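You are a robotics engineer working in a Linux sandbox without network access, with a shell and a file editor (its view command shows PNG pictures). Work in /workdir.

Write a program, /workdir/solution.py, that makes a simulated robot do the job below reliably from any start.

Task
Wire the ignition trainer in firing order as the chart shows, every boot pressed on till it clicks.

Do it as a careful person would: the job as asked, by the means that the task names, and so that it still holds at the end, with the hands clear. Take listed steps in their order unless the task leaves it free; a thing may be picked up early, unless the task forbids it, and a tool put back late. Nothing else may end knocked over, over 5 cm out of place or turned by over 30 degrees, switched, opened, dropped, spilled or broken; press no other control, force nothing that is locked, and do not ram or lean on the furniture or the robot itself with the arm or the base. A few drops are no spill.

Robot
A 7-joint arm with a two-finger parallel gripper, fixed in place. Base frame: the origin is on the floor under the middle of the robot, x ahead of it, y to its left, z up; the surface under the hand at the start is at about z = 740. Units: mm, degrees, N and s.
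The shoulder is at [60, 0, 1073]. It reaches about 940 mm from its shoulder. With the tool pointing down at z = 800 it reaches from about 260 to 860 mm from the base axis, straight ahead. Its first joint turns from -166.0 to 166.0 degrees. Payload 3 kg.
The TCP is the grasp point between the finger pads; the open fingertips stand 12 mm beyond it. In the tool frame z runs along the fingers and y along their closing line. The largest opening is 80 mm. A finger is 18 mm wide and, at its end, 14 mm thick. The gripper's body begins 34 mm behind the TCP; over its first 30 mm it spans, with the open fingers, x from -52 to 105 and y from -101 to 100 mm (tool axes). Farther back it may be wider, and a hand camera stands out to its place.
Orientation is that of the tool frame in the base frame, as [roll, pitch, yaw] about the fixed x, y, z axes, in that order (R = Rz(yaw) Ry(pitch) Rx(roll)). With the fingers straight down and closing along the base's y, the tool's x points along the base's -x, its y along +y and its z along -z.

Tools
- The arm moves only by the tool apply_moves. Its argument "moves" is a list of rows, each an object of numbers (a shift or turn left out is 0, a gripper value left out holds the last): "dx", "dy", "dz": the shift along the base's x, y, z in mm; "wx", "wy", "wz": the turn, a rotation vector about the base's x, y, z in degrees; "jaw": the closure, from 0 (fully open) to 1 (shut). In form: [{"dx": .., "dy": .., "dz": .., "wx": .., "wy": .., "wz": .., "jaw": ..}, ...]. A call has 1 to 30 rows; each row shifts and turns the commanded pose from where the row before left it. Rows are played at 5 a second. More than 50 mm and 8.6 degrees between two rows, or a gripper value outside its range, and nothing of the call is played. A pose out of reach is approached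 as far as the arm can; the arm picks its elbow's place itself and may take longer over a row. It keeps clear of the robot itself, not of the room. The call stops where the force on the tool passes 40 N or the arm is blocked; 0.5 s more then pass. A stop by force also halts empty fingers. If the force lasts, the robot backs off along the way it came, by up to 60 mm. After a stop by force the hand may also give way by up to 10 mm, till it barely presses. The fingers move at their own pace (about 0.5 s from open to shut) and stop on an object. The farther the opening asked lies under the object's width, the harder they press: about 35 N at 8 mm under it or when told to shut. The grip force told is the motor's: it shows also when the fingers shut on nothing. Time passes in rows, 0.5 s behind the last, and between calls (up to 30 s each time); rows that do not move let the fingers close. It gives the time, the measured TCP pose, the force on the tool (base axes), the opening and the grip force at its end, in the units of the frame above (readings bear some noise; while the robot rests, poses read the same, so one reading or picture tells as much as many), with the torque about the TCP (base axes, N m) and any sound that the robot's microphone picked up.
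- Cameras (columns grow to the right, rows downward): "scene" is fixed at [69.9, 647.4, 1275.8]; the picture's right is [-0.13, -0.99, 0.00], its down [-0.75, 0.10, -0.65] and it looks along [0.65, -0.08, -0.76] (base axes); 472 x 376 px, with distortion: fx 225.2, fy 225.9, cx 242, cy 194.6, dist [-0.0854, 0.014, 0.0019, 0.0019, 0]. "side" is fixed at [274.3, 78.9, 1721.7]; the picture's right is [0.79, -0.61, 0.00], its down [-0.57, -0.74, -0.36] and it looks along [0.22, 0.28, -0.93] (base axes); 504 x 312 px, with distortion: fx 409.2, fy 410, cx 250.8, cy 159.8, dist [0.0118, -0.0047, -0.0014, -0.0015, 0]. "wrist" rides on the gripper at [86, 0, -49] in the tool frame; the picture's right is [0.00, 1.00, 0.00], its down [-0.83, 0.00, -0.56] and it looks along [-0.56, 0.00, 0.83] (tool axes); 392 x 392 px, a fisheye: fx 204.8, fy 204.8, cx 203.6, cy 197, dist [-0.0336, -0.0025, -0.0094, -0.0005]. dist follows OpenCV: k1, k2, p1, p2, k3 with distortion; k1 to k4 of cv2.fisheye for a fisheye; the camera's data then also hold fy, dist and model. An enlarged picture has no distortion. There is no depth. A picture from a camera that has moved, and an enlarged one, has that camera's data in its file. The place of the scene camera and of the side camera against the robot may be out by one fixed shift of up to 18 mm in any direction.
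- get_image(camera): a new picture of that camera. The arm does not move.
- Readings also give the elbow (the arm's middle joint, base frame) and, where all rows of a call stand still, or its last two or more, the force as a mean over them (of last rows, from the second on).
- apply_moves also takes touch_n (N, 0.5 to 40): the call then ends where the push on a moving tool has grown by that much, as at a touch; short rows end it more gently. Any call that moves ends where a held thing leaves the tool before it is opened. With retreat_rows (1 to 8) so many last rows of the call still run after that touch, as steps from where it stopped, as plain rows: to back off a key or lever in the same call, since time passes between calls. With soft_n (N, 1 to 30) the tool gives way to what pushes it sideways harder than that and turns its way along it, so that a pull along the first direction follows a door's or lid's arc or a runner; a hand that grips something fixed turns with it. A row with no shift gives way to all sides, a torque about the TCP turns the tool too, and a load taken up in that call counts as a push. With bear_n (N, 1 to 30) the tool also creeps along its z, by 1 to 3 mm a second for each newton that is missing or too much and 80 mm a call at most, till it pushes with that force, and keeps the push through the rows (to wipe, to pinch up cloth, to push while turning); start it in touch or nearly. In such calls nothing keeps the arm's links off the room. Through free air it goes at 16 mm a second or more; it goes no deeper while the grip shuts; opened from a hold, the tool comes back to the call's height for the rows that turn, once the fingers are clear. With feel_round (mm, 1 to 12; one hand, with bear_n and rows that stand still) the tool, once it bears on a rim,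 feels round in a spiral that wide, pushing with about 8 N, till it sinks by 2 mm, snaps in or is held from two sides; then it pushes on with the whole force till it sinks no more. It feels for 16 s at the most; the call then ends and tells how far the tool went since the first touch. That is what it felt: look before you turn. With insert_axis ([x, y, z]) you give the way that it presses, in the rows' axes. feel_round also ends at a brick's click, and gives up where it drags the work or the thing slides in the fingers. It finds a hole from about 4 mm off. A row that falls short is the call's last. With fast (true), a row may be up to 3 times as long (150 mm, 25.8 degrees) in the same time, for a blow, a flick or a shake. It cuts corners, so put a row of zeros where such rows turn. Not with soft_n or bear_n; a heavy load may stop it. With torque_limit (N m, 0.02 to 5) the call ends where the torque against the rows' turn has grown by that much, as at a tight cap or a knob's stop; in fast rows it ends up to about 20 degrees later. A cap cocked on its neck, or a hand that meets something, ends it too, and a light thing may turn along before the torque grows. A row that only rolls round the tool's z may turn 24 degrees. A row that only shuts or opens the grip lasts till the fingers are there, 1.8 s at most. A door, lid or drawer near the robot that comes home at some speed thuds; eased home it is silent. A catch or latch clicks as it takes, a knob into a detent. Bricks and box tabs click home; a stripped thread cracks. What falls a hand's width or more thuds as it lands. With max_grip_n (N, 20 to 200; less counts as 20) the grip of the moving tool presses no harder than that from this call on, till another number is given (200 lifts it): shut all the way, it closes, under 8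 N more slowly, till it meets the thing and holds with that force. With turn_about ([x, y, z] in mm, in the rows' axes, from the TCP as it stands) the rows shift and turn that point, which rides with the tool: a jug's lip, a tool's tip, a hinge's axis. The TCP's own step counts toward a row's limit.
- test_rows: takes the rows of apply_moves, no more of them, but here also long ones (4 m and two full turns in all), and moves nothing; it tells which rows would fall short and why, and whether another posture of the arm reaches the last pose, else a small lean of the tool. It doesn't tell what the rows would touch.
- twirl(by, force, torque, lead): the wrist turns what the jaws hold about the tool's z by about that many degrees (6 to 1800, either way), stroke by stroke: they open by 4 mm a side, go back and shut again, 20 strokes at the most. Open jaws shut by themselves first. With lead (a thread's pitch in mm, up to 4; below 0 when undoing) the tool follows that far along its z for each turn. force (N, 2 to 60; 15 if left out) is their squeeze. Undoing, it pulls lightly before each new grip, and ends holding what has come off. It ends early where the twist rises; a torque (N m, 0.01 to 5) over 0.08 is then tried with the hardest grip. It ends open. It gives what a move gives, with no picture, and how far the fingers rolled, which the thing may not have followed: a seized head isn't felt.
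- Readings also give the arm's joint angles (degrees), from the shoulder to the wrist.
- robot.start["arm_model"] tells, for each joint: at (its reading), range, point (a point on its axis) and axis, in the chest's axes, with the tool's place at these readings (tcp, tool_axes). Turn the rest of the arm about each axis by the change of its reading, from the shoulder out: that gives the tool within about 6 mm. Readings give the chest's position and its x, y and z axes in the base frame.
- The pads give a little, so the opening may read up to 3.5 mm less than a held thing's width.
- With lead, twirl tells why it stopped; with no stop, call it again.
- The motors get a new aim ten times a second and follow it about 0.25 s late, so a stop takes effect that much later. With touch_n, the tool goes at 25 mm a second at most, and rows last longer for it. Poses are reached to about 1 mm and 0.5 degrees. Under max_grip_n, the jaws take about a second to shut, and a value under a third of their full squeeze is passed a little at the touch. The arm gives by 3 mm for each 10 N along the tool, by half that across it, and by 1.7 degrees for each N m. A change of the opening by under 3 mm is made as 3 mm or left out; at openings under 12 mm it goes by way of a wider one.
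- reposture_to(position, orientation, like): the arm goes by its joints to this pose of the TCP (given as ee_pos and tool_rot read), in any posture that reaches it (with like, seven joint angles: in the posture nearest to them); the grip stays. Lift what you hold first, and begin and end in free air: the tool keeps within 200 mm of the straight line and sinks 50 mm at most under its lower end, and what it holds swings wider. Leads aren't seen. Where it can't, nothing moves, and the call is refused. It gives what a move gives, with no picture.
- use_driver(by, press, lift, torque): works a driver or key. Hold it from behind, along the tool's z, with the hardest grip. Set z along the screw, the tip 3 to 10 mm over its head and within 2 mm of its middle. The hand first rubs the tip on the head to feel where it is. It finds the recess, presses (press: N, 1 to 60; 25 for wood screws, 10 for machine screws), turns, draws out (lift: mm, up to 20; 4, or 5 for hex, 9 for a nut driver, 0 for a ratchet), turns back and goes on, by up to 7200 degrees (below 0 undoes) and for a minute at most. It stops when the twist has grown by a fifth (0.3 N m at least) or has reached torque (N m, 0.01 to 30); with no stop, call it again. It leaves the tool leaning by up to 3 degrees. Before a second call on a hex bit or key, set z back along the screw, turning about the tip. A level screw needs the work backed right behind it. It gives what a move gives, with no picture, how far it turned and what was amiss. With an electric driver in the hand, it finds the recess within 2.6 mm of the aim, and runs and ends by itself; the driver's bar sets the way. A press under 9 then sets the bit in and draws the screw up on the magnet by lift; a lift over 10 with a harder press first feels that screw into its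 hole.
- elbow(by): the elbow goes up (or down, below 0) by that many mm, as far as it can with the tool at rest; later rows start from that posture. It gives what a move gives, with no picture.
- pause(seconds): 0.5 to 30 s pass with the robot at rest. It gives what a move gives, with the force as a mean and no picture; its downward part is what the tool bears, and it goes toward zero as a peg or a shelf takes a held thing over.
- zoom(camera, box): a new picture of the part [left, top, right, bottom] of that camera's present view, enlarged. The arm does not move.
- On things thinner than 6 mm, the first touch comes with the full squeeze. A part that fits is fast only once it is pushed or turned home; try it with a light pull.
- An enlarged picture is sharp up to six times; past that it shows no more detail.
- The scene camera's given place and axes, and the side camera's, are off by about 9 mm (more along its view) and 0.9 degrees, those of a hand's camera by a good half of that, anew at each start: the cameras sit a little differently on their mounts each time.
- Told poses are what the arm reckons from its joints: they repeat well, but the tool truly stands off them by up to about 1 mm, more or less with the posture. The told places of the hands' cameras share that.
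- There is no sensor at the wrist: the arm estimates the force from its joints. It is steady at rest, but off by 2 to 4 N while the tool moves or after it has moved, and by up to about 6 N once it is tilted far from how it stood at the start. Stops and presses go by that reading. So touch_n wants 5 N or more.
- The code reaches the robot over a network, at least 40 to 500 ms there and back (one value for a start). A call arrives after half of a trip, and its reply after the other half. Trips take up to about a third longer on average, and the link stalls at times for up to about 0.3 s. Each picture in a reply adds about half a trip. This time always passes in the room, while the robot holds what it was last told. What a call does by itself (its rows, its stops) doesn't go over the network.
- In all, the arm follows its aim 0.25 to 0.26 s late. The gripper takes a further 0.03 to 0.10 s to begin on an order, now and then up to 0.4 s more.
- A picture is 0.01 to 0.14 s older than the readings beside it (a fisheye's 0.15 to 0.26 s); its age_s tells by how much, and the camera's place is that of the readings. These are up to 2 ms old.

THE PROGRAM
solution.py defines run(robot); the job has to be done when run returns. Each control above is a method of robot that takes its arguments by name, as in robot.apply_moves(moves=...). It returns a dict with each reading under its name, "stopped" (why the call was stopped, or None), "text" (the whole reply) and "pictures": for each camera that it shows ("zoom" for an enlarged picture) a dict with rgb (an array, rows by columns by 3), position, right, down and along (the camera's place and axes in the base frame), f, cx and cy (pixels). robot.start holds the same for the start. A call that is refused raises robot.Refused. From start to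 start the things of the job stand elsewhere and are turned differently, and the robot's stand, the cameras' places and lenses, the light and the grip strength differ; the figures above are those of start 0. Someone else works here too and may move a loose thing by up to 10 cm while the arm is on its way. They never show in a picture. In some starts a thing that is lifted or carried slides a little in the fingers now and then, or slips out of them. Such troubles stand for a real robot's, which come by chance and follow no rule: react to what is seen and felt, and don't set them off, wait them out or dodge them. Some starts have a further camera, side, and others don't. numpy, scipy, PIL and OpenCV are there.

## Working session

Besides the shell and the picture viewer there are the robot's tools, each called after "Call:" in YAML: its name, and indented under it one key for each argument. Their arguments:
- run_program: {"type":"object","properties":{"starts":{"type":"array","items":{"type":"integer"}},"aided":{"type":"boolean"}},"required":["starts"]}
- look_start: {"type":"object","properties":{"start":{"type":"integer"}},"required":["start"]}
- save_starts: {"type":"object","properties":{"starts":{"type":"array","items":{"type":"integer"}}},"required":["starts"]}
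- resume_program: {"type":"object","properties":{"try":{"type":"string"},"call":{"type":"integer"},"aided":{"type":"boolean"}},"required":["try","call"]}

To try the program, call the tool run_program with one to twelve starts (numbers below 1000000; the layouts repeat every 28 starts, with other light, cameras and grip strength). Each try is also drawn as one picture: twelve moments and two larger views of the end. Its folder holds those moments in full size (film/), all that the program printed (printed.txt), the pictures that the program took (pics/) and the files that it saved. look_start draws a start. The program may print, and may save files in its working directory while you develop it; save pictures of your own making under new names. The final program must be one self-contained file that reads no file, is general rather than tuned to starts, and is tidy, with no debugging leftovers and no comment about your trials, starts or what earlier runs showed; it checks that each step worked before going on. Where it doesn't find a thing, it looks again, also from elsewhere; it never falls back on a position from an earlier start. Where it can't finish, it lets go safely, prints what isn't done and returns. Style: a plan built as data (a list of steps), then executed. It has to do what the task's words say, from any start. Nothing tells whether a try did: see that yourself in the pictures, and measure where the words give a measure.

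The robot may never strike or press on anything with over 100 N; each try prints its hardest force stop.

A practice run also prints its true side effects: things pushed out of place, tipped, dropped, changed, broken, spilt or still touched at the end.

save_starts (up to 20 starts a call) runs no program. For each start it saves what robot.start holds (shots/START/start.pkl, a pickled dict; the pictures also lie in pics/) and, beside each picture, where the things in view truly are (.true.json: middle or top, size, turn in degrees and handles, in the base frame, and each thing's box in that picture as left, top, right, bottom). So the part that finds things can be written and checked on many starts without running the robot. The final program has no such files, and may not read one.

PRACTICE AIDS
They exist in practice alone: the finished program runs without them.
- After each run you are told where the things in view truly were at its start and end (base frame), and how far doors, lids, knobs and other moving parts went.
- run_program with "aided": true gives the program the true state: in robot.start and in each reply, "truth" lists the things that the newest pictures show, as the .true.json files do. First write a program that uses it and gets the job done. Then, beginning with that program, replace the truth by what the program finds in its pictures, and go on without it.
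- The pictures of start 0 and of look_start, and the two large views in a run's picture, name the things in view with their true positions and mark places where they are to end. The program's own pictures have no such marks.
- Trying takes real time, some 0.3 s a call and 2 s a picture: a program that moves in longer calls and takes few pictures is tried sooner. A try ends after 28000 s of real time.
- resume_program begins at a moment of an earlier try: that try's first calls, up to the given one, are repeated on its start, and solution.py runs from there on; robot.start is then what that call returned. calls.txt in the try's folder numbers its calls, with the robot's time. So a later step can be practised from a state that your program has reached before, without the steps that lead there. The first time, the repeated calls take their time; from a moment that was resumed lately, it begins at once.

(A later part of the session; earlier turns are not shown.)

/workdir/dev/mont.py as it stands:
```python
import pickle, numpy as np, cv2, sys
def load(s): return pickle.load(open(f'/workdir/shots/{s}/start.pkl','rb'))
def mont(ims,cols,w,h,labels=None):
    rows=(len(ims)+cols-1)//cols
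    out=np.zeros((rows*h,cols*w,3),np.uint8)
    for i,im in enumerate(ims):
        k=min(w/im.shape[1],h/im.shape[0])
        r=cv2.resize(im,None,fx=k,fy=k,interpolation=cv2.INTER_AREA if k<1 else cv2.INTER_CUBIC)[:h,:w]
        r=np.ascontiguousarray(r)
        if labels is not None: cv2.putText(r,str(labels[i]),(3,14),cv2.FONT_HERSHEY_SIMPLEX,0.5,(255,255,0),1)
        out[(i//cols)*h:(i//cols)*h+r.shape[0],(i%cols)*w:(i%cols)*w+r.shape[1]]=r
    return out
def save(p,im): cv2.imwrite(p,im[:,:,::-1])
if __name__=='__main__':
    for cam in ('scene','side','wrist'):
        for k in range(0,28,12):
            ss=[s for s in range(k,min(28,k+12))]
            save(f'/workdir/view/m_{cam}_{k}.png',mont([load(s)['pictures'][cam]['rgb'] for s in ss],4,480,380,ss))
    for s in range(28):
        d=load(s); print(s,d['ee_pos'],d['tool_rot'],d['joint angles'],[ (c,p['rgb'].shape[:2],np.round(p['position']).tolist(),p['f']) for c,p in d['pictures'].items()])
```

View /workdir/view/m_side_b.png

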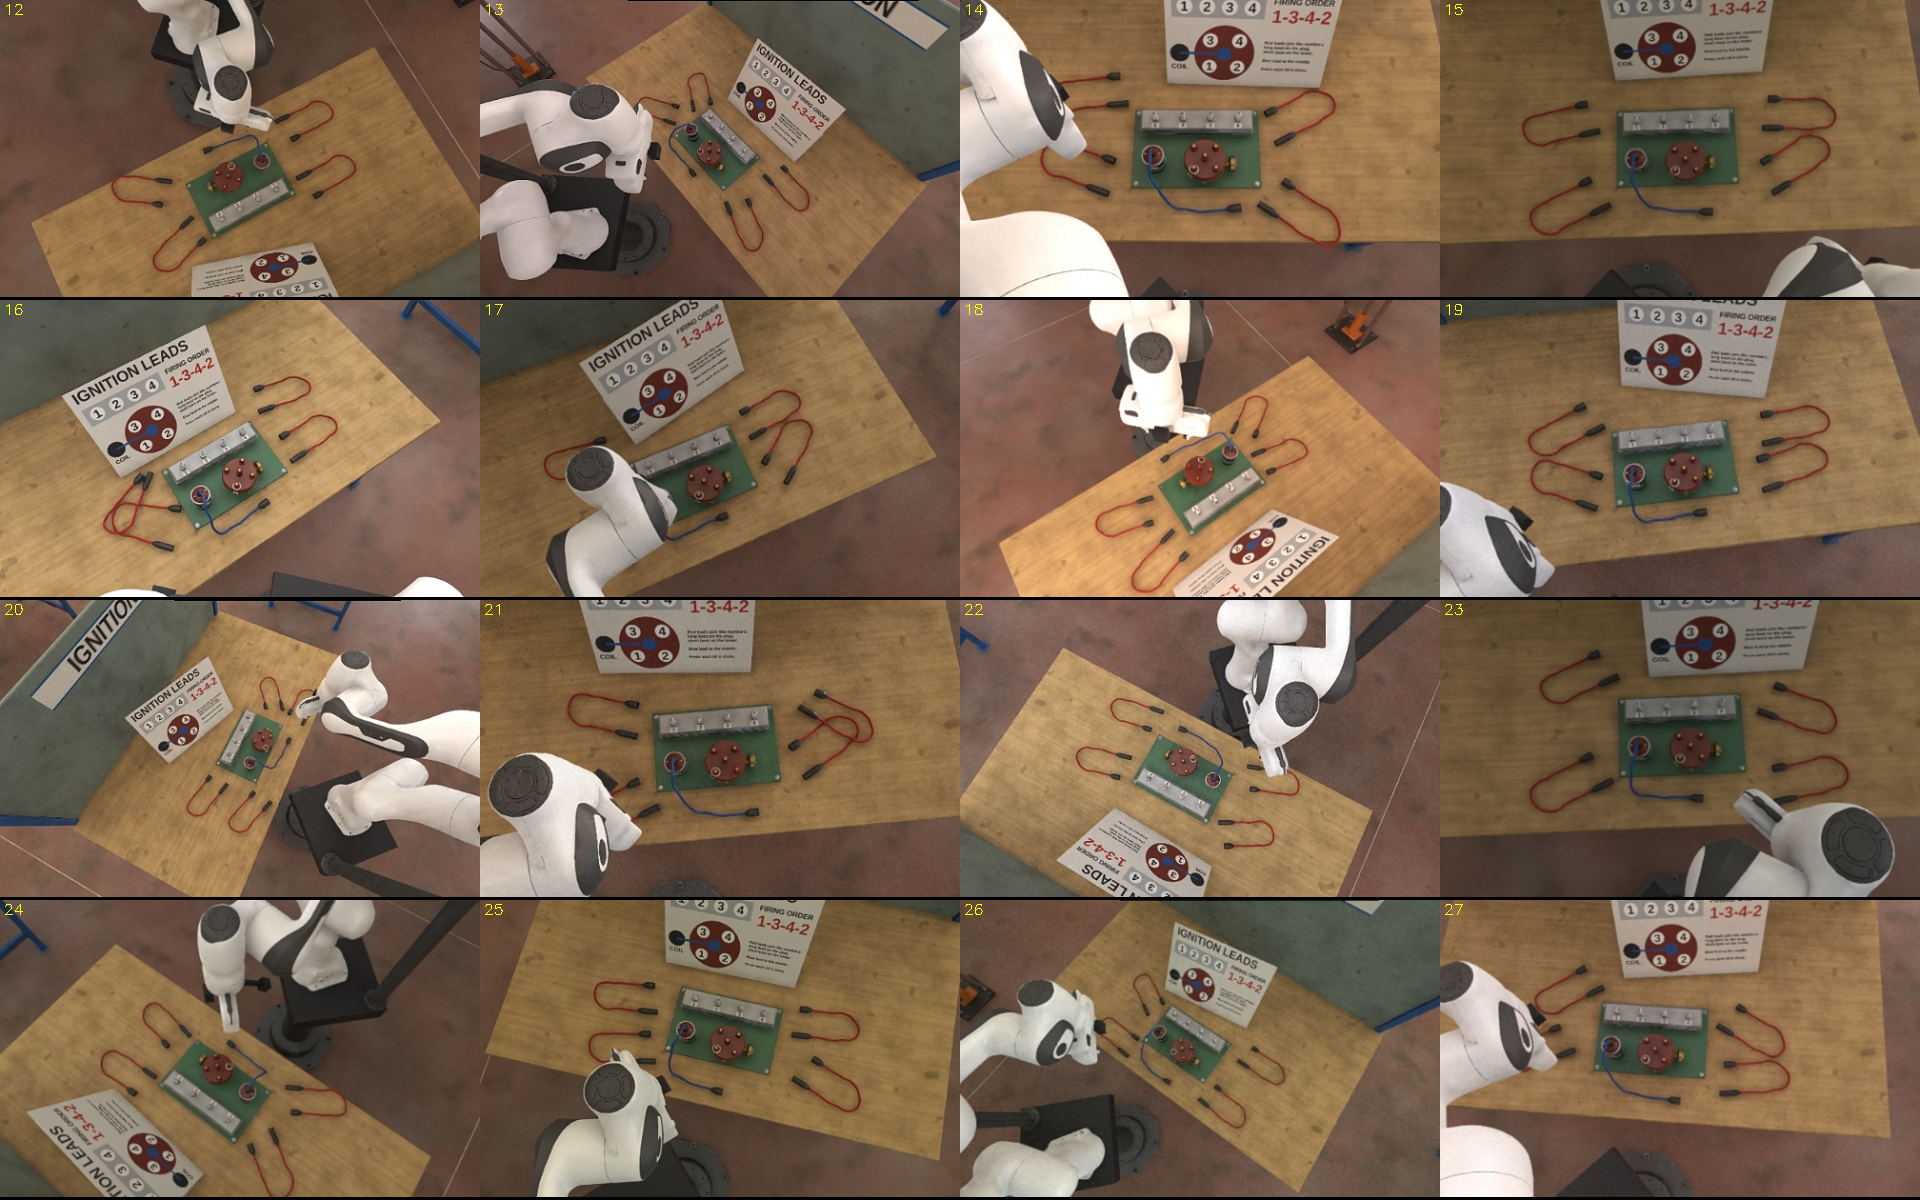

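```bash
cd /workdir; cat > dev/base.py <<'E'
import numpy as np, cv2, pickle
from scipy.spatial.transform import Rotation as Rot

def Rz(d): return Rot.from_euler('z',d,degrees=True).as_matrix()
def Ry(d): return Rot.from_euler('y',d,degrees=True).as_matrix()
def Rx(d): return Rot.from_euler('x',d,degrees=True).as_matrix()
DOWN=np.diag([-1.,1,-1])
class Arm:
    def __init__(s,robot):
        s.robot=robot; s.take(robot.start); s.log=[]
    def take(s,r):
        s.last=r
        if 'ee_pos' in r:
            s.p=np.array(r['ee_pos'],float); s.R=Rot.from_euler('xyz',r['tool_rot'],degrees=True).as_matrix()
        return r
    def rows(s,p,R,step=40,turn=8,p0=None,R0=None):
        p0=s.p if p0 is None else p0; R0=s.R if R0 is None else R0
        d=np.array(p,float)-p0; w=Rot.from_matrix(R@R0.T).as_rotvec(degrees=True)
        n=int(max(1,np.ceil(np.linalg.norm(d)/step),np.ceil(np.linalg.norm(w)/turn)))
        return [dict(zip(('dx','dy','dz','wx','wy','wz'),map(float,np.r_[d,w]/n))) for _ in range(n)]
    def go(s,p,R=None,jaw=None,step=40,**kw):
        R=s.R if R is None else R
        rows=s.rows(p,R,step)
        if jaw is not None: rows[0]['jaw']=jaw
        for i in range(0,len(rows),30):
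            r=s.take(s.robot.apply_moves(moves=rows[i:i+30],**kw))
            if r['stopped']: print('STOP',r['stopped']); break
        return r
    def keep(s,name,r):
        s.log.append((name,{k:v for k,v in r.items()}))
        pickle.dump(s.log,open('log.pkl','wb'))
E
cat dev/base.py > solution.py; cat >> solution.py <<'E'
def run(robot):
    a=Arm(robot)
    r=a.go([380,150,1080],Rz(45)@DOWN); print(r['text']); print(list(r.keys()), list(r['pictures'].keys()))
    r=robot.zoom(camera='side',box=[160,0,360,110]); a.keep('chart',r); print(r['text']); print({k:(v if k!='rgb' else v.shape) for k,v in r['pictures']['zoom'].items()})
    r=robot.zoom(camera='side',box=[150,100,310,230]); a.keep('board',r)
    r=a.go([450,380,1000],Rz(45)@Ry(34)@DOWN); print(r['text'])
    r=robot.get_image(camera='wrist'); a.keep('w0',r); print(r['text'])
    r=robot.zoom(camera='wrist',box=[100,100,300,300]); a.keep('z0',r);print(r['text']); print({k:(v if k!='rgb' else v.shape) for k,v in r['pictures']['zoom'].items()})
    r=a.go([420,340,950],Rz(45)@DOWN); print(r['text'])
    r=robot.get_image(camera='wrist'); a.keep('w1',r)
    r=robot.zoom(camera='wrist',box=[130,50,280,200]); a.keep('z1',r)
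E
```

```text
(no output)
```

Call:
run_program:
  starts: [0]
  aided: true

```text
start 0: the program ran to its end; ended at 8 s after 9 calls; force stops 0; side effects: none; picture: runs/004_start0/film.png
truly, at the start (base frame, mm): plug lead middle [172.0, 555.0, 745.0]; long boot middle [251.0, 469.0, 749.0], turned 66.0 degrees; short boot middle [281.0, 548.0, 751.0], turned -151.0 degrees; plug lead middle [622.0, 78.0, 745.0]; long boot middle [514.0, 123.0, 749.0], turned -157.0 degrees; short boot middle [578.0, 178.0, 751.0], turned 53.0 degrees; plug lead middle [257.0, 671.0, 745.0]; long boot middle [345.0, 593.0, 749.0], turned 72.0 degrees; short boot middle [366.0, 675.0, 751.0], turned -145.0 degrees; plug lead middle [736.0, 163.0, 745.0]; long boot middle [623.0, 195.0, 749.0], turned -150.0 degrees; short boot middle [680.0, 257.0, 751.0], turned 60.0 degrees; coil lead middle [349.0, 378.0, 804.0]; short boot middle [415.0, 250.0, 751.0], turned -144.0 degrees
truly, at the end (base frame, mm): plug lead middle [172.0, 555.0, 745.0]; long boot middle [251.0, 469.0, 749.0], turned 66.0 degrees; short boot middle [281.0, 548.0, 751.0], turned -151.0 degrees; plug lead middle [622.0, 78.0, 745.0]; long boot middle [514.0, 123.0, 749.0], turned -157.0 degrees; short boot middle [578.0, 178.0, 751.0], turned 53.0 degrees; plug lead middle [257.0, 671.0, 745.0]; long boot middle [345.0, 593.0, 749.0], turned 72.0 degrees; short boot middle [366.0, 675.0, 751.0], turned -145.0 degrees; plug lead middle [736.0, 163.0, 745.0]; long boot middle [623.0, 195.0, 749.0], turned -150.0 degrees; short boot middle [680.0, 257.0, 751.0], turned 60.0 degrees; coil lead middle [349.0, 378.0, 804.0]; short boot middle [415.0, 250.0, 751.0], turned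 -144.0 degrees; chart middle [703.0, 590.0, 873.0], turned -47.0 degrees
t: 2.2
ee_pos: [379.9, 150.1, 1079.3]
tool_rot: [179.7, -0.1, -134.8]
ft_force: [0.5, 0.3, 2.6]
wrist_torque: [-0.17, 0.12, -0.07]
grip_width: 80.1
grasp_force: 0.1
joint angles: [47.1, -37.7, -19.9, 150.7, -12.9, 66.0, -8.8]
elbow: [-9.1, -115.9, 1371.0]
joints allow a turn about the tool's z of: [150.0, -240.0]
chest position: [-0.0, 0.2, 1073.2]
chest axes: [[1.0, 0.0, 0.0], [0.0, 1.0, 0.0], [0.0, 0.0, 1.0]]
['stopped', 'text', 't', 'ee_pos', 'tool_rot', 'ft_force', 'wrist_torque', 'grip_width', 'grasp_force', 'joint angles', 'elbow', "joints allow a turn about the tool's z of", 'chest position', 'chest axes', 'truth', 'pictures'] []
2.52 times; it has an f, cx and cy of its own
{'position': array([ 274.3,   78.9, 1721.7]), 'right': array([ 0.7909, -0.612 ,  0.    ]), 'down': array([-0.572 , -0.7392, -0.3555]), 'along': array([ 0.2175,  0.2812, -0.9347]), 'f': 1032.4, 'cx': 228.5, 'cy': 402.8, 'age_s': 0.076, 'rgb': (313, 504, 3)}
t: 5.2
ee_pos: [449.9, 379.1, 1001.5]
tool_rot: [-179.8, -33.8, -135.2]
ft_force: [0.0, -1.4, 0.7]
wrist_torque: [-0.1, 0.09, -0.32]
grip_width: 80.1
grasp_force: 0.1
joint angles: [56.2, 25.3, -14.1, 92.7, 4.0, 96.6, -4.1]
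elbow: [191.9, 161.1, 1325.0]
joints allow a turn about the tool's z of: [130.0, -210.0]
chest position: [-0.0, 0.3, 1073.2]
chest axes: [[1.0, 0.0, 0.0], [0.0, 1.0, -0.0001], [0.0, 0.0001, 1.0]]
taken
1.58 times; it has an f, cx and cy of its own
{'position': array([ 418.2,  348.3, 1090.7]), 'right': array([-0.7069,  0.7073, -0.0025]), 'down': array([0.7073, 0.7069, 0.006 ]), 'along': array([ 0.006 ,  0.0024, -1.    ]), 'f': 323.6, 'cx': 204.6, 'cy': 188.5, 'age_s': 0.205, 'rgb': (392, 392, 3)}
t: 7.8
ee_pos: [420.1, 341.2, 948.8]
tool_rot: [-179.8, -0.2, -135.0]
ft_force: [0.6, 0.2, 2.4]
wrist_torque: [-0.02, 0.07, -0.05]
grip_width: 80.1
grasp_force: 0.2
joint angles: [57.9, 1.6, -14.4, 136.5, 0.2, 42.1, -1.7]
elbow: [124.0, 64.0, 1387.1]
joints allow a turn about the tool's z of: [120.0, -200.0]
chest position: [-0.0, 0.2, 1073.2]
chest axes: [[1.0, 0.0, 0.0], [0.0, 1.0, 0.0], [0.0, 0.0, 1.0]]
```

```bash
cd /workdir; ls -R runs/004_start0; cat runs/004_start0/calls.txt; cd dev; python3 -c "
from mont import *
L=pickle.load(open('/workdir/runs/004_start0/log.pkl','rb'))
ims=[list(r['pictures'].values())[0]['rgb'] for n,r in L]
save('/workdir/view/a.png',mont(ims,3,660,660,[n for n,r in L]))
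print(L[0][1]['truth'])
"
```

```text
runs/004_start0:
calls.txt
film
film.png
log.pkl
pics
printed.txt
solution.py

runs/004_start0/film:
00_0s.png
01_0s.png
02_0s.png
03_5s.png
04_5s.png
05_5s.png
06_5s.png
07_5s.png
08_5s.png
09_8s.png
10_8s.png
11_8s.png

runs/004_start0/pics:
000_scene.json
000_scene.png
000_side.json
000_side.png
000_wrist.json
000_wrist.png
002_zoom.json
002_zoom.png
003_zoom.json
003_zoom.png
006_wrist.json
006_wrist.png
007_zoom.json
007_zoom.png
009_wrist.json
009_wrist.png
010_zoom.json
010_zoom.png
1 2.2 s apply_moves
2 2.3 s zoom
3 2.4 s zoom
4 5.2 s apply_moves
5 5.3 s get_image
6 5.4 s zoom
7 7.8 s apply_moves
8 7.9 s get_image
9 8.2 s zoom
[{'name': 'plug lead', 'centre': [172.0, 555.0, 745.0], 'corners': [[266.0, 555.0, 751.0], [134.0, 611.0, 743.0], [111.0, 549.0, 743.0], [226.0, 481.0, 749.0]], 'top_z': 751.0}, {'name': 'long boot', 'centre': [251.0, 469.0, 749.0], 'size': [18.0, 18.0, 60.0], 'yaw': 66.0, 'tilt': 90, 'foot_top_z': [740.0, 758.0]}, {'name': 'short boot', 'centre': [281.0, 548.0, 751.0], 'size': [22.0, 22.0, 36.0], 'yaw': -151.0, 'tilt': 90, 'foot_top_z': [740.0, 762.0]}, {'name': 'plug lead', 'centre': [622.0, 78.0, 745.0], 'corners': [[678.0, 69.0, 743.0], [589.0, 167.0, 751.0], [534.0, 104.0, 749.0], [644.0, 16.0, 743.0]], 'top_z': 751.0}, {'name': 'long boot', 'centre': [514.0, 123.0, 749.0], 'size': [18.0, 18.0, 60.0], 'yaw': -157.0, 'tilt': 90, 'foot_top_z': [740.0, 758.0]}, {'name': 'short boot', 'centre': [578.0, 178.0, 751.0], 'size': [22.0, 22.0, 36.0], 'yaw': 53.0, 'tilt': 90, 'foot_top_z': [740.0, 762.0]}, {'name': 'plug lead', 'centre': [257.0, 671.0, 745.0], 'corners': [[351.0, 681.0, 751.0], [214.0, 721.0, 743.0], [198.0, 658.0, 743.0], [319.0, 603.0, 749.0]], 'top_z': 751.0}, {'name': 'long boot', 'centre':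 [345.0, 593.0, 749.0], 'size': [18.0, 18.0, 60.0], 'yaw': 72.0, 'tilt': 90, 'foot_top_z': [740.0, 758.0]}, {'name': 'short boot', 'centre': [366.0, 675.0, 751.0], 'size': [22.0, 22.0, 36.0], 'yaw': -145.0, 'tilt': 90, 'foot_top_z': [740.0, 762.0]}, {'name': 'plug lead', 'centre': [736.0, 163.0, 745.0], 'corners': [[793.0, 161.0, 743.0], [693.0, 248.0, 751.0], [646.0, 178.0, 749.0], [766.0, 104.0, 743.0]], 'top_z': 751.0}, {'name': 'long boot', 'centre': [623.0, 195.0, 749.0], 'size': [18.0, 18.0, 60.0], 'yaw': -150.0, 'tilt': 90, 'foot_top_z': [740.0, 758.0]}, {'name': 'short boot', 'centre': [680.0, 257.0, 751.0], 'size': [22.0, 22.0, 36.0], 'yaw': 60.0, 'tilt': 90, 'foot_top_z': [740.0, 762.0]}, {'name': 'coil lead', 'centre': [349.0, 378.0, 804.0], 'corners': [[383.0, 461.0, 854.0], [333.0, 423.0, 871.0], [405.0, 263.0, 751.0], [405.0, 263.0, 751.0]], 'top_z': 888.0}, {'name': 'short boot', 'centre': [415.0, 250.0, 751.0], 'size': [22.0, 22.0, 36.0], 'yaw': -144.0, 'tilt': 90, 'foot_top_z': [740.0, 762.0]}]
```

View /workdir/view/a.png

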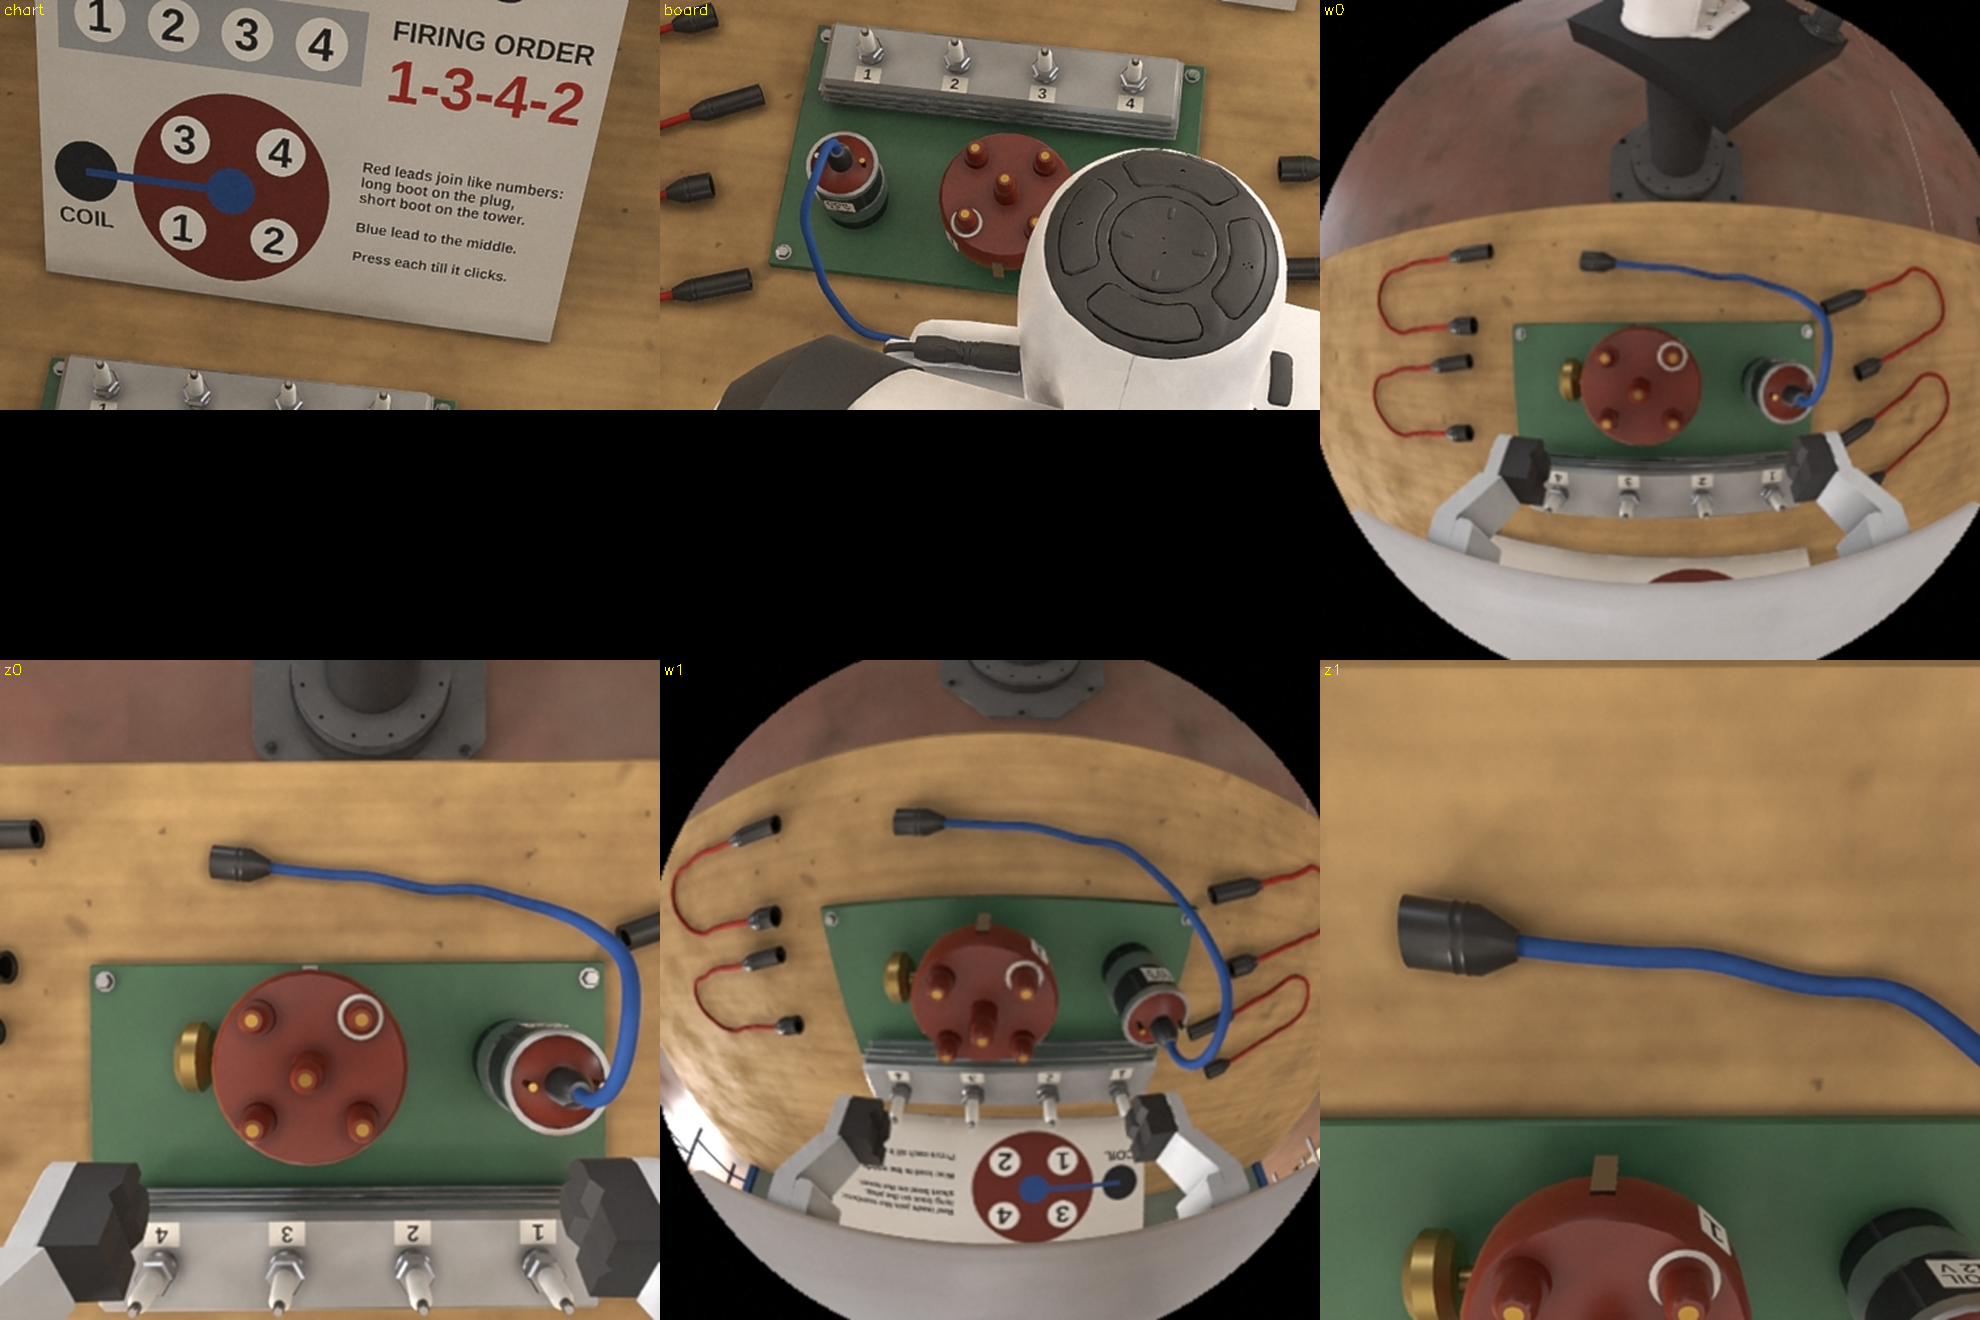

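```bash
cd /workdir; cat >> dev/base.py <<'E'
CAM_P=np.array([86.,0,-49]); CAM_A=np.array([-0.5611,0,0.8278])
def look_pose(target,dist,R):
    return np.array(target,float)-dist*(R@CAM_A)-R@CAM_P
def fish_px(pic,P):
    d=np.array(P,float)-pic['position']; c=np.stack([d@pic['right'],d@pic['down'],d@pic['along']],-1)
    r=np.hypot(c[...,0],c[...,1]); th=np.arctan2(r,c[...,2]); k=pic['dist']
    td=th*(1+k[0]*th**2+k[1]*th**4+k[2]*th**6+k[3]*th**8)
    return np.stack([pic['cx']+pic['f']*td*c[...,0]/r,pic['cy']+pic['f']*td*c[...,1]/r],-1)
def rad_px(pic,P):
    d=np.array(P,float)-pic['position']; x=d@pic['right']/(d@pic['along']); y=d@pic['down']/(d@pic['along'])
    return np.array([pic['cx']+pic['f']*x,pic['cy']+pic['f']*y])
E
cat dev/base.py > solution.py; cat >> solution.py <<'E'
def run(robot):
    a=Arm(robot)
    U=np.array([1,-1,0])/2**.5; V=np.array([1,1,0])/2**.5
    cap=np.array([383,461,820.])+135*U; plug=cap+100*V-30*U
    def z(name,box,cam='wrist'):
        r=robot.zoom(camera=cam,box=box); r['arm']=(a.p.copy(),a.R.copy(),a.last['joint angles']); a.keep(name,r); print(name,r['text'],r['pictures']['zoom']['f'])
    for i,(tg,d,az,t) in enumerate([(cap,230,45,34),(cap,230,45,0),(cap,230,-30,10),(cap,230,120,10),(cap,260,-100,34),(cap,230,45,-15),
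            (plug,250,45,30),(plug,250,45,0),(plug,250,-20,10),(plug,250,110,10)]):
        R=Rz(az)@Ry(t)@DOWN
        r=a.go(look_pose(tg,d,R),R); r=a.take(robot.pause(seconds=0.6)); print(r['ee_pos'],r['tool_rot'],r['joint angles'])
        z(f'wide{i}',[50,30,350,330])
        if tg is cap: z(f'cap{i}',[148,142,258,252])
        else:
            z(f'plugL{i}',[103,142,213,252]); z(f'plugR{i}',[193,142,303,252])
    z('full',[0,0,392,392])
    sc=robot.start['pictures']['scene']
    for i,az in enumerate((45,135,-45)):
        R=Rz(az)@DOWN
        a.go([400,450,1020],R); a.take(robot.pause(seconds=0.6))
        c=rad_px(sc,a.p+[0,0,60])
        z(f'hand{i}',[float(c[0]-100),float(c[1]-90),float(c[0]+100),float(c[1]+70)],'scene')
E
```

```text
(no output)
```

Call:
run_program:
  starts: [0]

```text
start 0: the program ran to its end; ended at 56 s after 54 calls; force stops 0; side effects: none; picture: runs/005_start0/film.png
truly, at the start (base frame, mm): plug lead middle [172.0, 555.0, 745.0]; long boot middle [251.0, 469.0, 749.0], turned 66.0 degrees; short boot middle [281.0, 548.0, 751.0], turned -151.0 degrees; plug lead middle [622.0, 78.0, 745.0]; long boot middle [514.0, 123.0, 749.0], turned -157.0 degrees; short boot middle [578.0, 178.0, 751.0], turned 53.0 degrees; plug lead middle [257.0, 671.0, 745.0]; long boot middle [345.0, 593.0, 749.0], turned 72.0 degrees; short boot middle [366.0, 675.0, 751.0], turned -145.0 degrees; plug lead middle [736.0, 163.0, 745.0]; long boot middle [623.0, 195.0, 749.0], turned -150.0 degrees; short boot middle [680.0, 257.0, 751.0], turned 60.0 degrees; coil lead middle [349.0, 378.0, 804.0]; short boot middle [415.0, 250.0, 751.0], turned -144.0 degrees
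truly, at the end (base frame, mm): plug lead middle [172.0, 555.0, 745.0]; long boot middle [251.0, 469.0, 749.0], turned 66.0 degrees; short boot middle [281.0, 548.0, 751.0], turned -151.0 degrees; plug lead middle [622.0, 78.0, 745.0]; long boot middle [514.0, 123.0, 749.0], turned -157.0 degrees; short boot middle [578.0, 178.0, 751.0], turned 53.0 degrees; plug lead middle [257.0, 671.0, 745.0]; long boot middle [345.0, 593.0, 749.0], turned 72.0 degrees; short boot middle [366.0, 675.0, 751.0], turned -145.0 degrees; plug lead middle [736.0, 163.0, 745.0]; long boot middle [623.0, 195.0, 749.0], turned -150.0 degrees; short boot middle [680.0, 257.0, 751.0], turned 60.0 degrees; coil lead middle [349.0, 378.0, 804.0]; short boot middle [415.0, 250.0, 751.0], turned -144.0 degrees; chart middle [703.0, 590.0, 873.0], turned -47.0 degrees
 961.6] [-179.9, -34.2, -135.2] [43.5, 37.9, -2.1, 77.3, -0.7, 98.8, -3.2]
wide0 0.45 times; it has an f, cx and cy of its own 91.4
cap0 3.37 times; it has an f, cx and cy of its own 690.3
[447.8, 335.3, 961.9] [179.9, 0.1, -134.8] [42.7, 2.6, -1.9, 133.0, 0.3, 44.4, -4.6]
wide1 0.45 times; it has an f, cx and cy of its own 91.4
cap1 3.37 times; it has an f, cx and cy of its own 690.3
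[463.0, 374.3, 966.5] [-179.8, -10.0, 150.0] [43.6, 9.5, -3.2, 122.1, 12.5, 52.6, 62.5]
wide2 0.45 times; it has an f, cx and cy of its own 91.4
cap2 3.37 times; it has an f, cx and cy of its own 690.3
[487.6, 349.5, 966.6] [179.7, -10.1, -60.2] [37.6, 9.4, 4.1, 122.6, -13.4, 51.3, -69.4]
wide3 0.45 times; it has an f, cx and cy of its own 91.4
cap3 3.37 times; it has an f, cx and cy of its own 690.3
[471.5, 322.6, 992.1] [-180.0, -34.1, 80.1] [-60.6, 63.8, 91.4, 140.2, -68.4, 37.0, -185.3]
wide4 0.45 times; it has an f, cx and cy of its own 91.4
cap4 3.37 times; it has an f, cx and cy of its own 690.3
[460.7, 321.7, 982.6] [168.0, -26.3, 113.0] [-55.3, 98.7, 99.0, 137.3, -86.3, 73.9, -208.8]
wide5 0.45 times; it has an f, cx and cy of its own 91.4
cap5 3.37 times; it has an f, cx and cy of its own 690.3
[459.9, 322.9, 982.4] [168.0, -26.3, 113.0] [-55.1, 98.7, 99.0, 137.3, -86.4, 73.9, -208.7]
wide6 0.45 times; it has an f, cx and cy of its own 91.4
plugL6 3.14 times; it has an f, cx and cy of its own 642.3
plugR6 3.14 times; it has an f, cx and cy of its own 643.8
[460.0, 324.1, 982.6] [168.0, -26.3, 113.0] [-55.0, 98.6, 99.0, 137.2, -86.4, 73.8, -208.6]
wide7 0.45 times; it has an f, cx and cy of its own 91.4
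plugL7 3.14 times; it has an f, cx and cy of its own 642.3
plugR7 3.14 times; it has an f, cx and cy of its own 643.8
[459.2, 325.7, 982.5] [168.3, -25.9, 113.4] [-54.4, 98.2, 99.2, 136.9, -86.0, 74.2, -208.8]
wide8 0.45 times; it has an f, cx and cy of its own 91.4
plugL8 3.14 times; it has an f, cx and cy of its own 642.3
plugR8 3.14 times; it has an f, cx and cy of its own 643.8
[537.8, 434.2, 985.1] [179.8, -10.1, -69.9] [-12.2, 66.6, 87.1, 92.8, -71.8, 95.1, -30.9]
wide9 0.45 times; it has an f, cx and cy of its own 91.4
plugL9 3.14 times; it has an f, cx and cy of its own 642.3
plugR9 3.14 times; it has an f, cx and cy of its own 643.8
full 0.45 times; it has an f, cx and cy of its own 91.4
hand0 2.10 times; it has an f, cx and cy of its own 471.8
hand1 2.09 times; it has an f, cx and cy of its own 471.6
hand2 2.09 times; it has an f, cx and cy of its own 471.6
```

```bash
cd /workdir; cd dev; python3 -c "
from mont import *
L=pickle.load(open('/workdir/runs/005_start0/log.pkl','rb'))
L=[l for l in L if l[0] in ('wide0','cap0','cap1','cap2','cap3','cap4','plugL9','plugR9','wide1','hand0','hand1','hand2')]
ims=[list(r['pictures'].values())[0]['rgb'] for n,r in L]
save('/workdir/view/a.png',mont(ims,4,490,490,[n for n,r in L]))
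"
```

```text
(no output)
```

View /workdir/view/a.png

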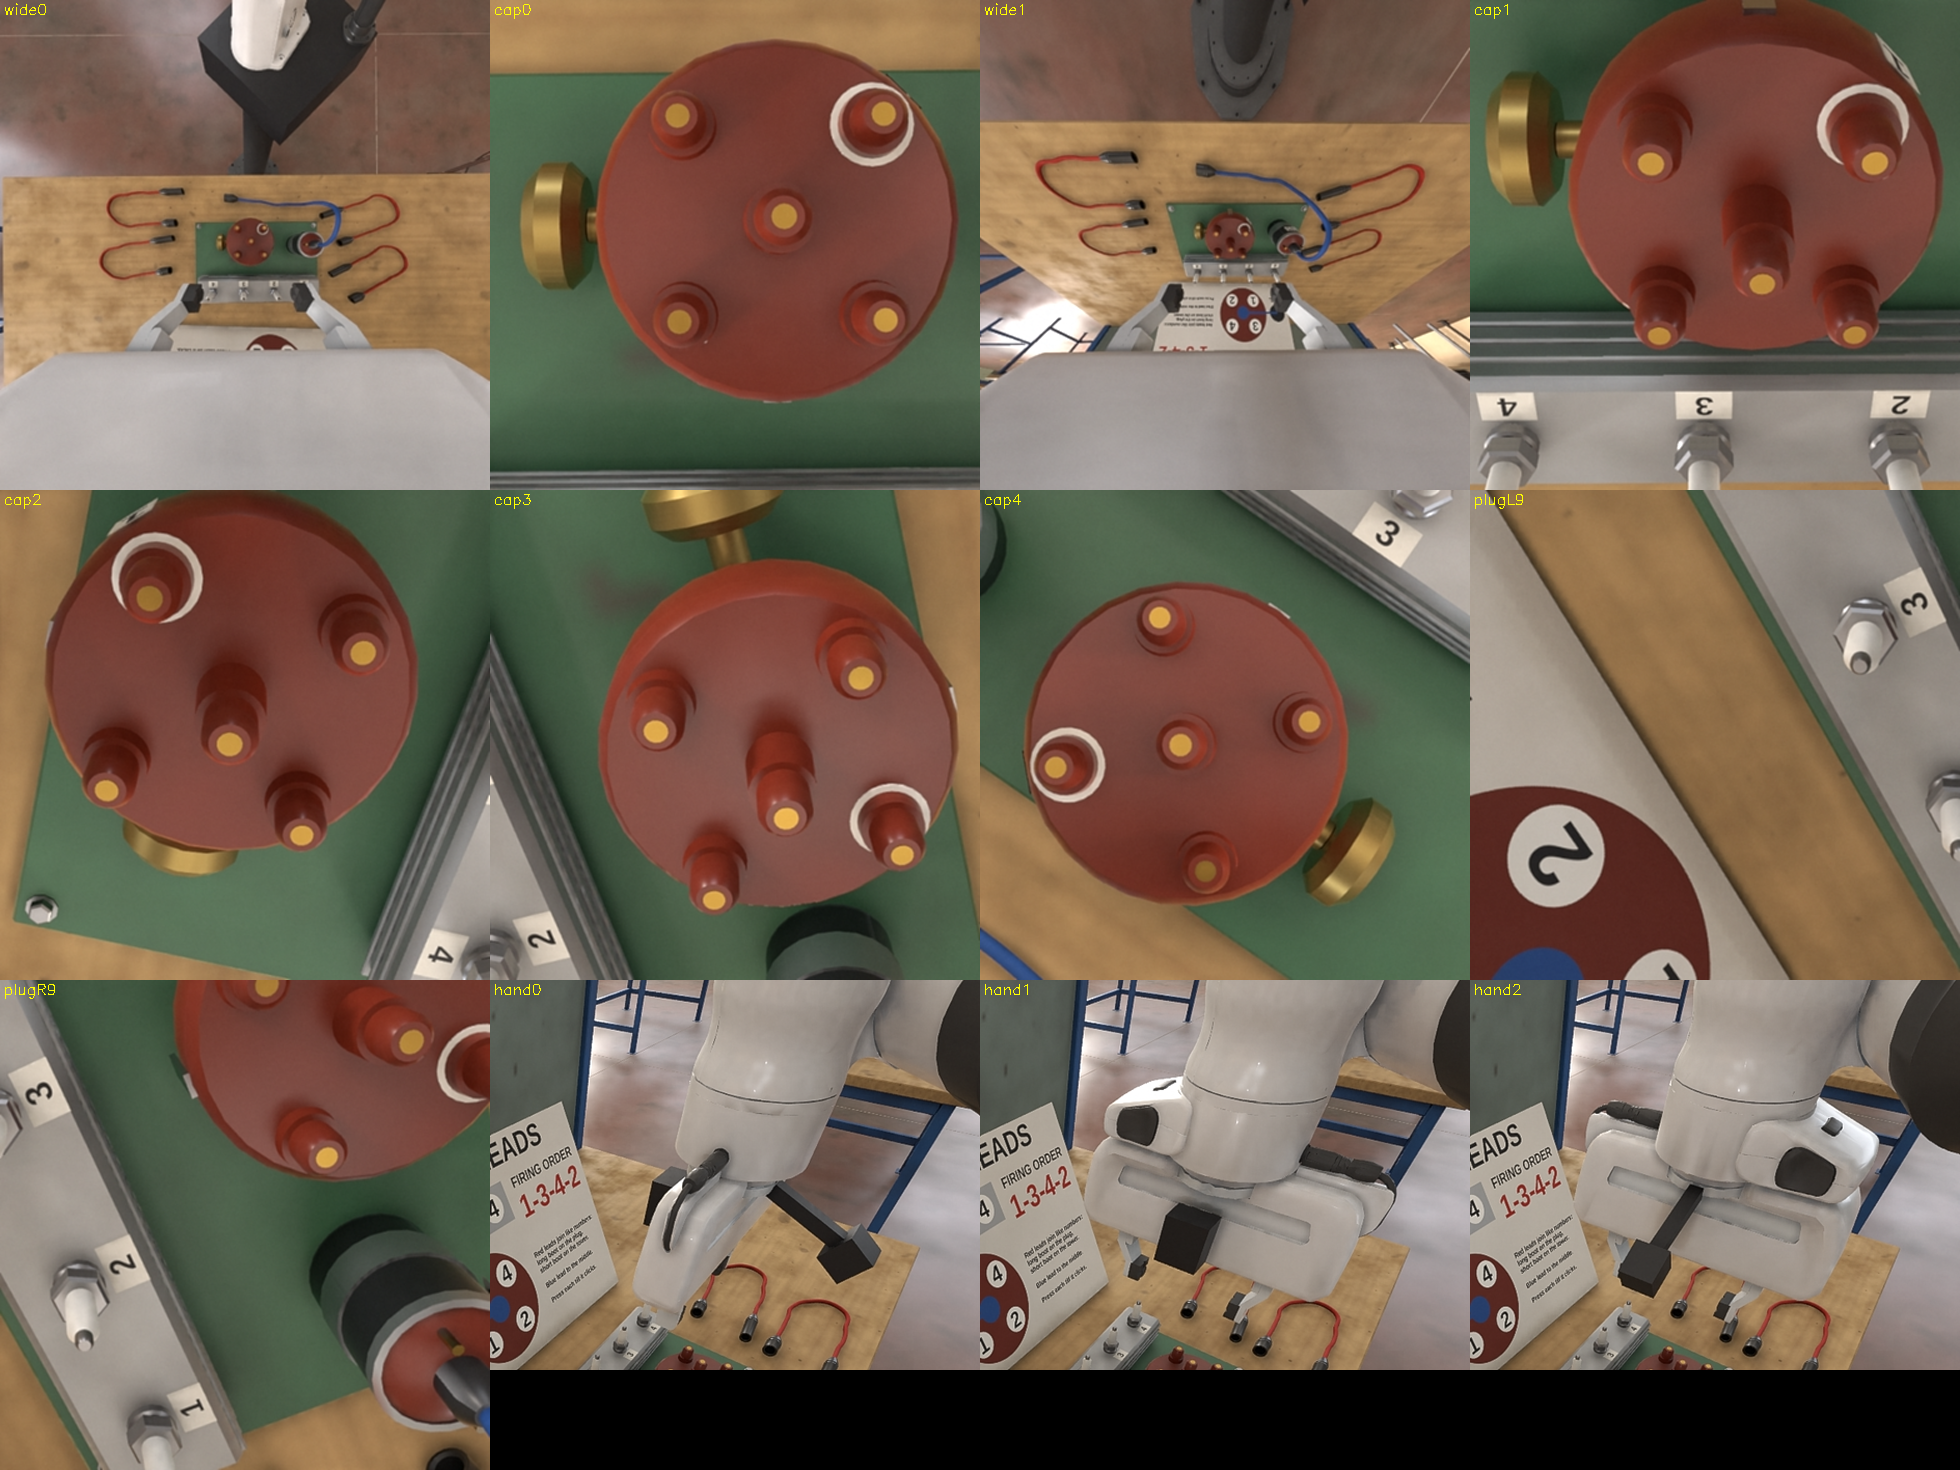

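```bash
cd /workdir; cat >> dev/base.py <<'E'
class Kin:
    def __init__(s,start):
        m=start['arm_model']; o=np.array(start['chest position'],float)
        s.q0=np.array(m['at']); s.lim=np.array(m['range']); s.pt=np.array(m['point'])+o; s.ax=np.array(m['axis'],float)
        s.ax/=np.linalg.norm(s.ax,axis=1)[:,None]
        s.tcp=np.array(start['ee_pos'],float); s.R0=Rot.from_euler('xyz',start['tool_rot'],degrees=True).as_matrix()
    def fk(s,q):
        Rs=Rot.from_rotvec(s.ax*np.radians(np.array(q)-s.q0)[:,None]).as_matrix()
        R=np.eye(3); t=np.zeros(3); P=[];A=[]
        for i in range(7):
            P.append(R@s.pt[i]+t); A.append(R@s.ax[i])
            t=t+R@(s.pt[i]-Rs[i]@s.pt[i]); R=R@Rs[i]
        return R@s.tcp+t,R@s.R0,np.array(P),np.array(A)
    def ik(s,p,R,q,it=100):
        q=np.array(q,float); mid=s.lim.mean(1); half=(s.lim[:,1]-s.lim[:,0])/2
        for k in range(it):
            p1,R1,P,A=s.fk(q)
            e=np.r_[p-p1,300*Rot.from_matrix(R@R1.T).as_rotvec()]
            J=np.r_[np.cross(A,p1-P).T,300*A.T]
            Ji=J.T@np.linalg.inv(J@J.T+100*np.eye(6))
            g=-((q-mid)/half)**3*0.1; g[2]-=0.002*q[2]
            dq=Ji@e+(np.eye(7)-Ji@J)@g*(k<it-15)
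            q=np.clip(q+np.degrees(dq)/max(1,np.abs(dq).max()/0.2),s.lim[:,0]+1,s.lim[:,1]-1)
        return q,np.linalg.norm(e)
def frame(z,x):
    z=np.array(z,float); z/=np.linalg.norm(z); x=np.array(x,float); x-=z*(x@z); x/=np.linalg.norm(x)
    return np.c_[x,np.cross(z,x),z]
E
cat dev/base.py > solution.py; cat >> solution.py <<'E'
def run(robot):
    a=Arm(robot); K=Kin(robot.start)
    U=np.array([1,-1,0])/2**.5; V=np.array([1,1,0])/2**.5
    cap=np.array([383,461,820.])+135*U; plug=cap+100*V-30*U
    def z(name,box,cam='wrist'):
        r=robot.zoom(camera=cam,box=[float(b) for b in box]); r['arm']=(a.p.copy(),a.R.copy(),a.last['joint angles']); a.keep(name,r); print(name,r['text'],r['pictures']['zoom']['f'])
    for i,(tg,d,az,t) in enumerate([(cap,230,45,34),(cap,230,45,0),(cap,230,-30,10),(cap,230,120,10),(cap,260,45,-25),(cap,250,-30,-25),
            (plug,250,45,30),(plug,250,45,0),(plug,280,45,-20),(plug,250,-20,10),(plug,250,110,10)]):
        R=Rz(az)@Ry(t)@DOWN
        r=a.go(look_pose(tg,d,R),R); r=a.take(robot.pause(seconds=0.6)); print(r['ee_pos'],r['tool_rot'],r['joint angles'],np.round(K.fk(r['joint angles'])[0]-a.p,1))
        z(f'wide{i}',[93,87,313,307])
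        if tg is cap: z(f'cap{i}',[148,142,258,252])
        else:
            z(f'plugL{i}',[103,142,213,252]); z(f'plugR{i}',[193,142,303,252])
    a.go([380,400,1050],Rz(45)@DOWN)
    sc=robot.start['pictures']['scene']
    p=np.array([330,420,1000.]); v=sc['position']-(p+[0,0,40]); v/=np.linalg.norm(v)
    y=v; zt=np.array([0,0,-1.]); zt-=y*(zt@y); zt/=np.linalg.norm(zt); R=np.c_[np.cross(y,zt),y,zt]
    for i,RR in enumerate((R,R@Rz(90))):
      a.go(p,RR); r=a.take(robot.pause(seconds=0.6)); print(r['text'])
      c=rad_px(sc,a.p-50*a.R[:,2])
      z(f'hand{i}',[c[0]-75,c[1]-60,c[0]+75,c[1]+60],'scene')
    # support function
    a.go([400,300,1000],Rz(45)@DOWN)
    for t in (0,30,40,45,50,55,60,65,70):
        R=Rz(-45)@Ry(t)@DOWN
        a.go([470,-60,900],R); a.go([470,-60,800],R,jaw=0.6); a.take(robot.pause(seconds=0.6))
        r=a.go([470,-60,735],R,step=4,touch_n=6); print(t,r['ee_pos'],r['tool_rot'],r['ft_force'],r['wrist_torque'],r['joint angles'])
        a.go(a.p+[0,0,60])
E
```

```text
(no output)
```

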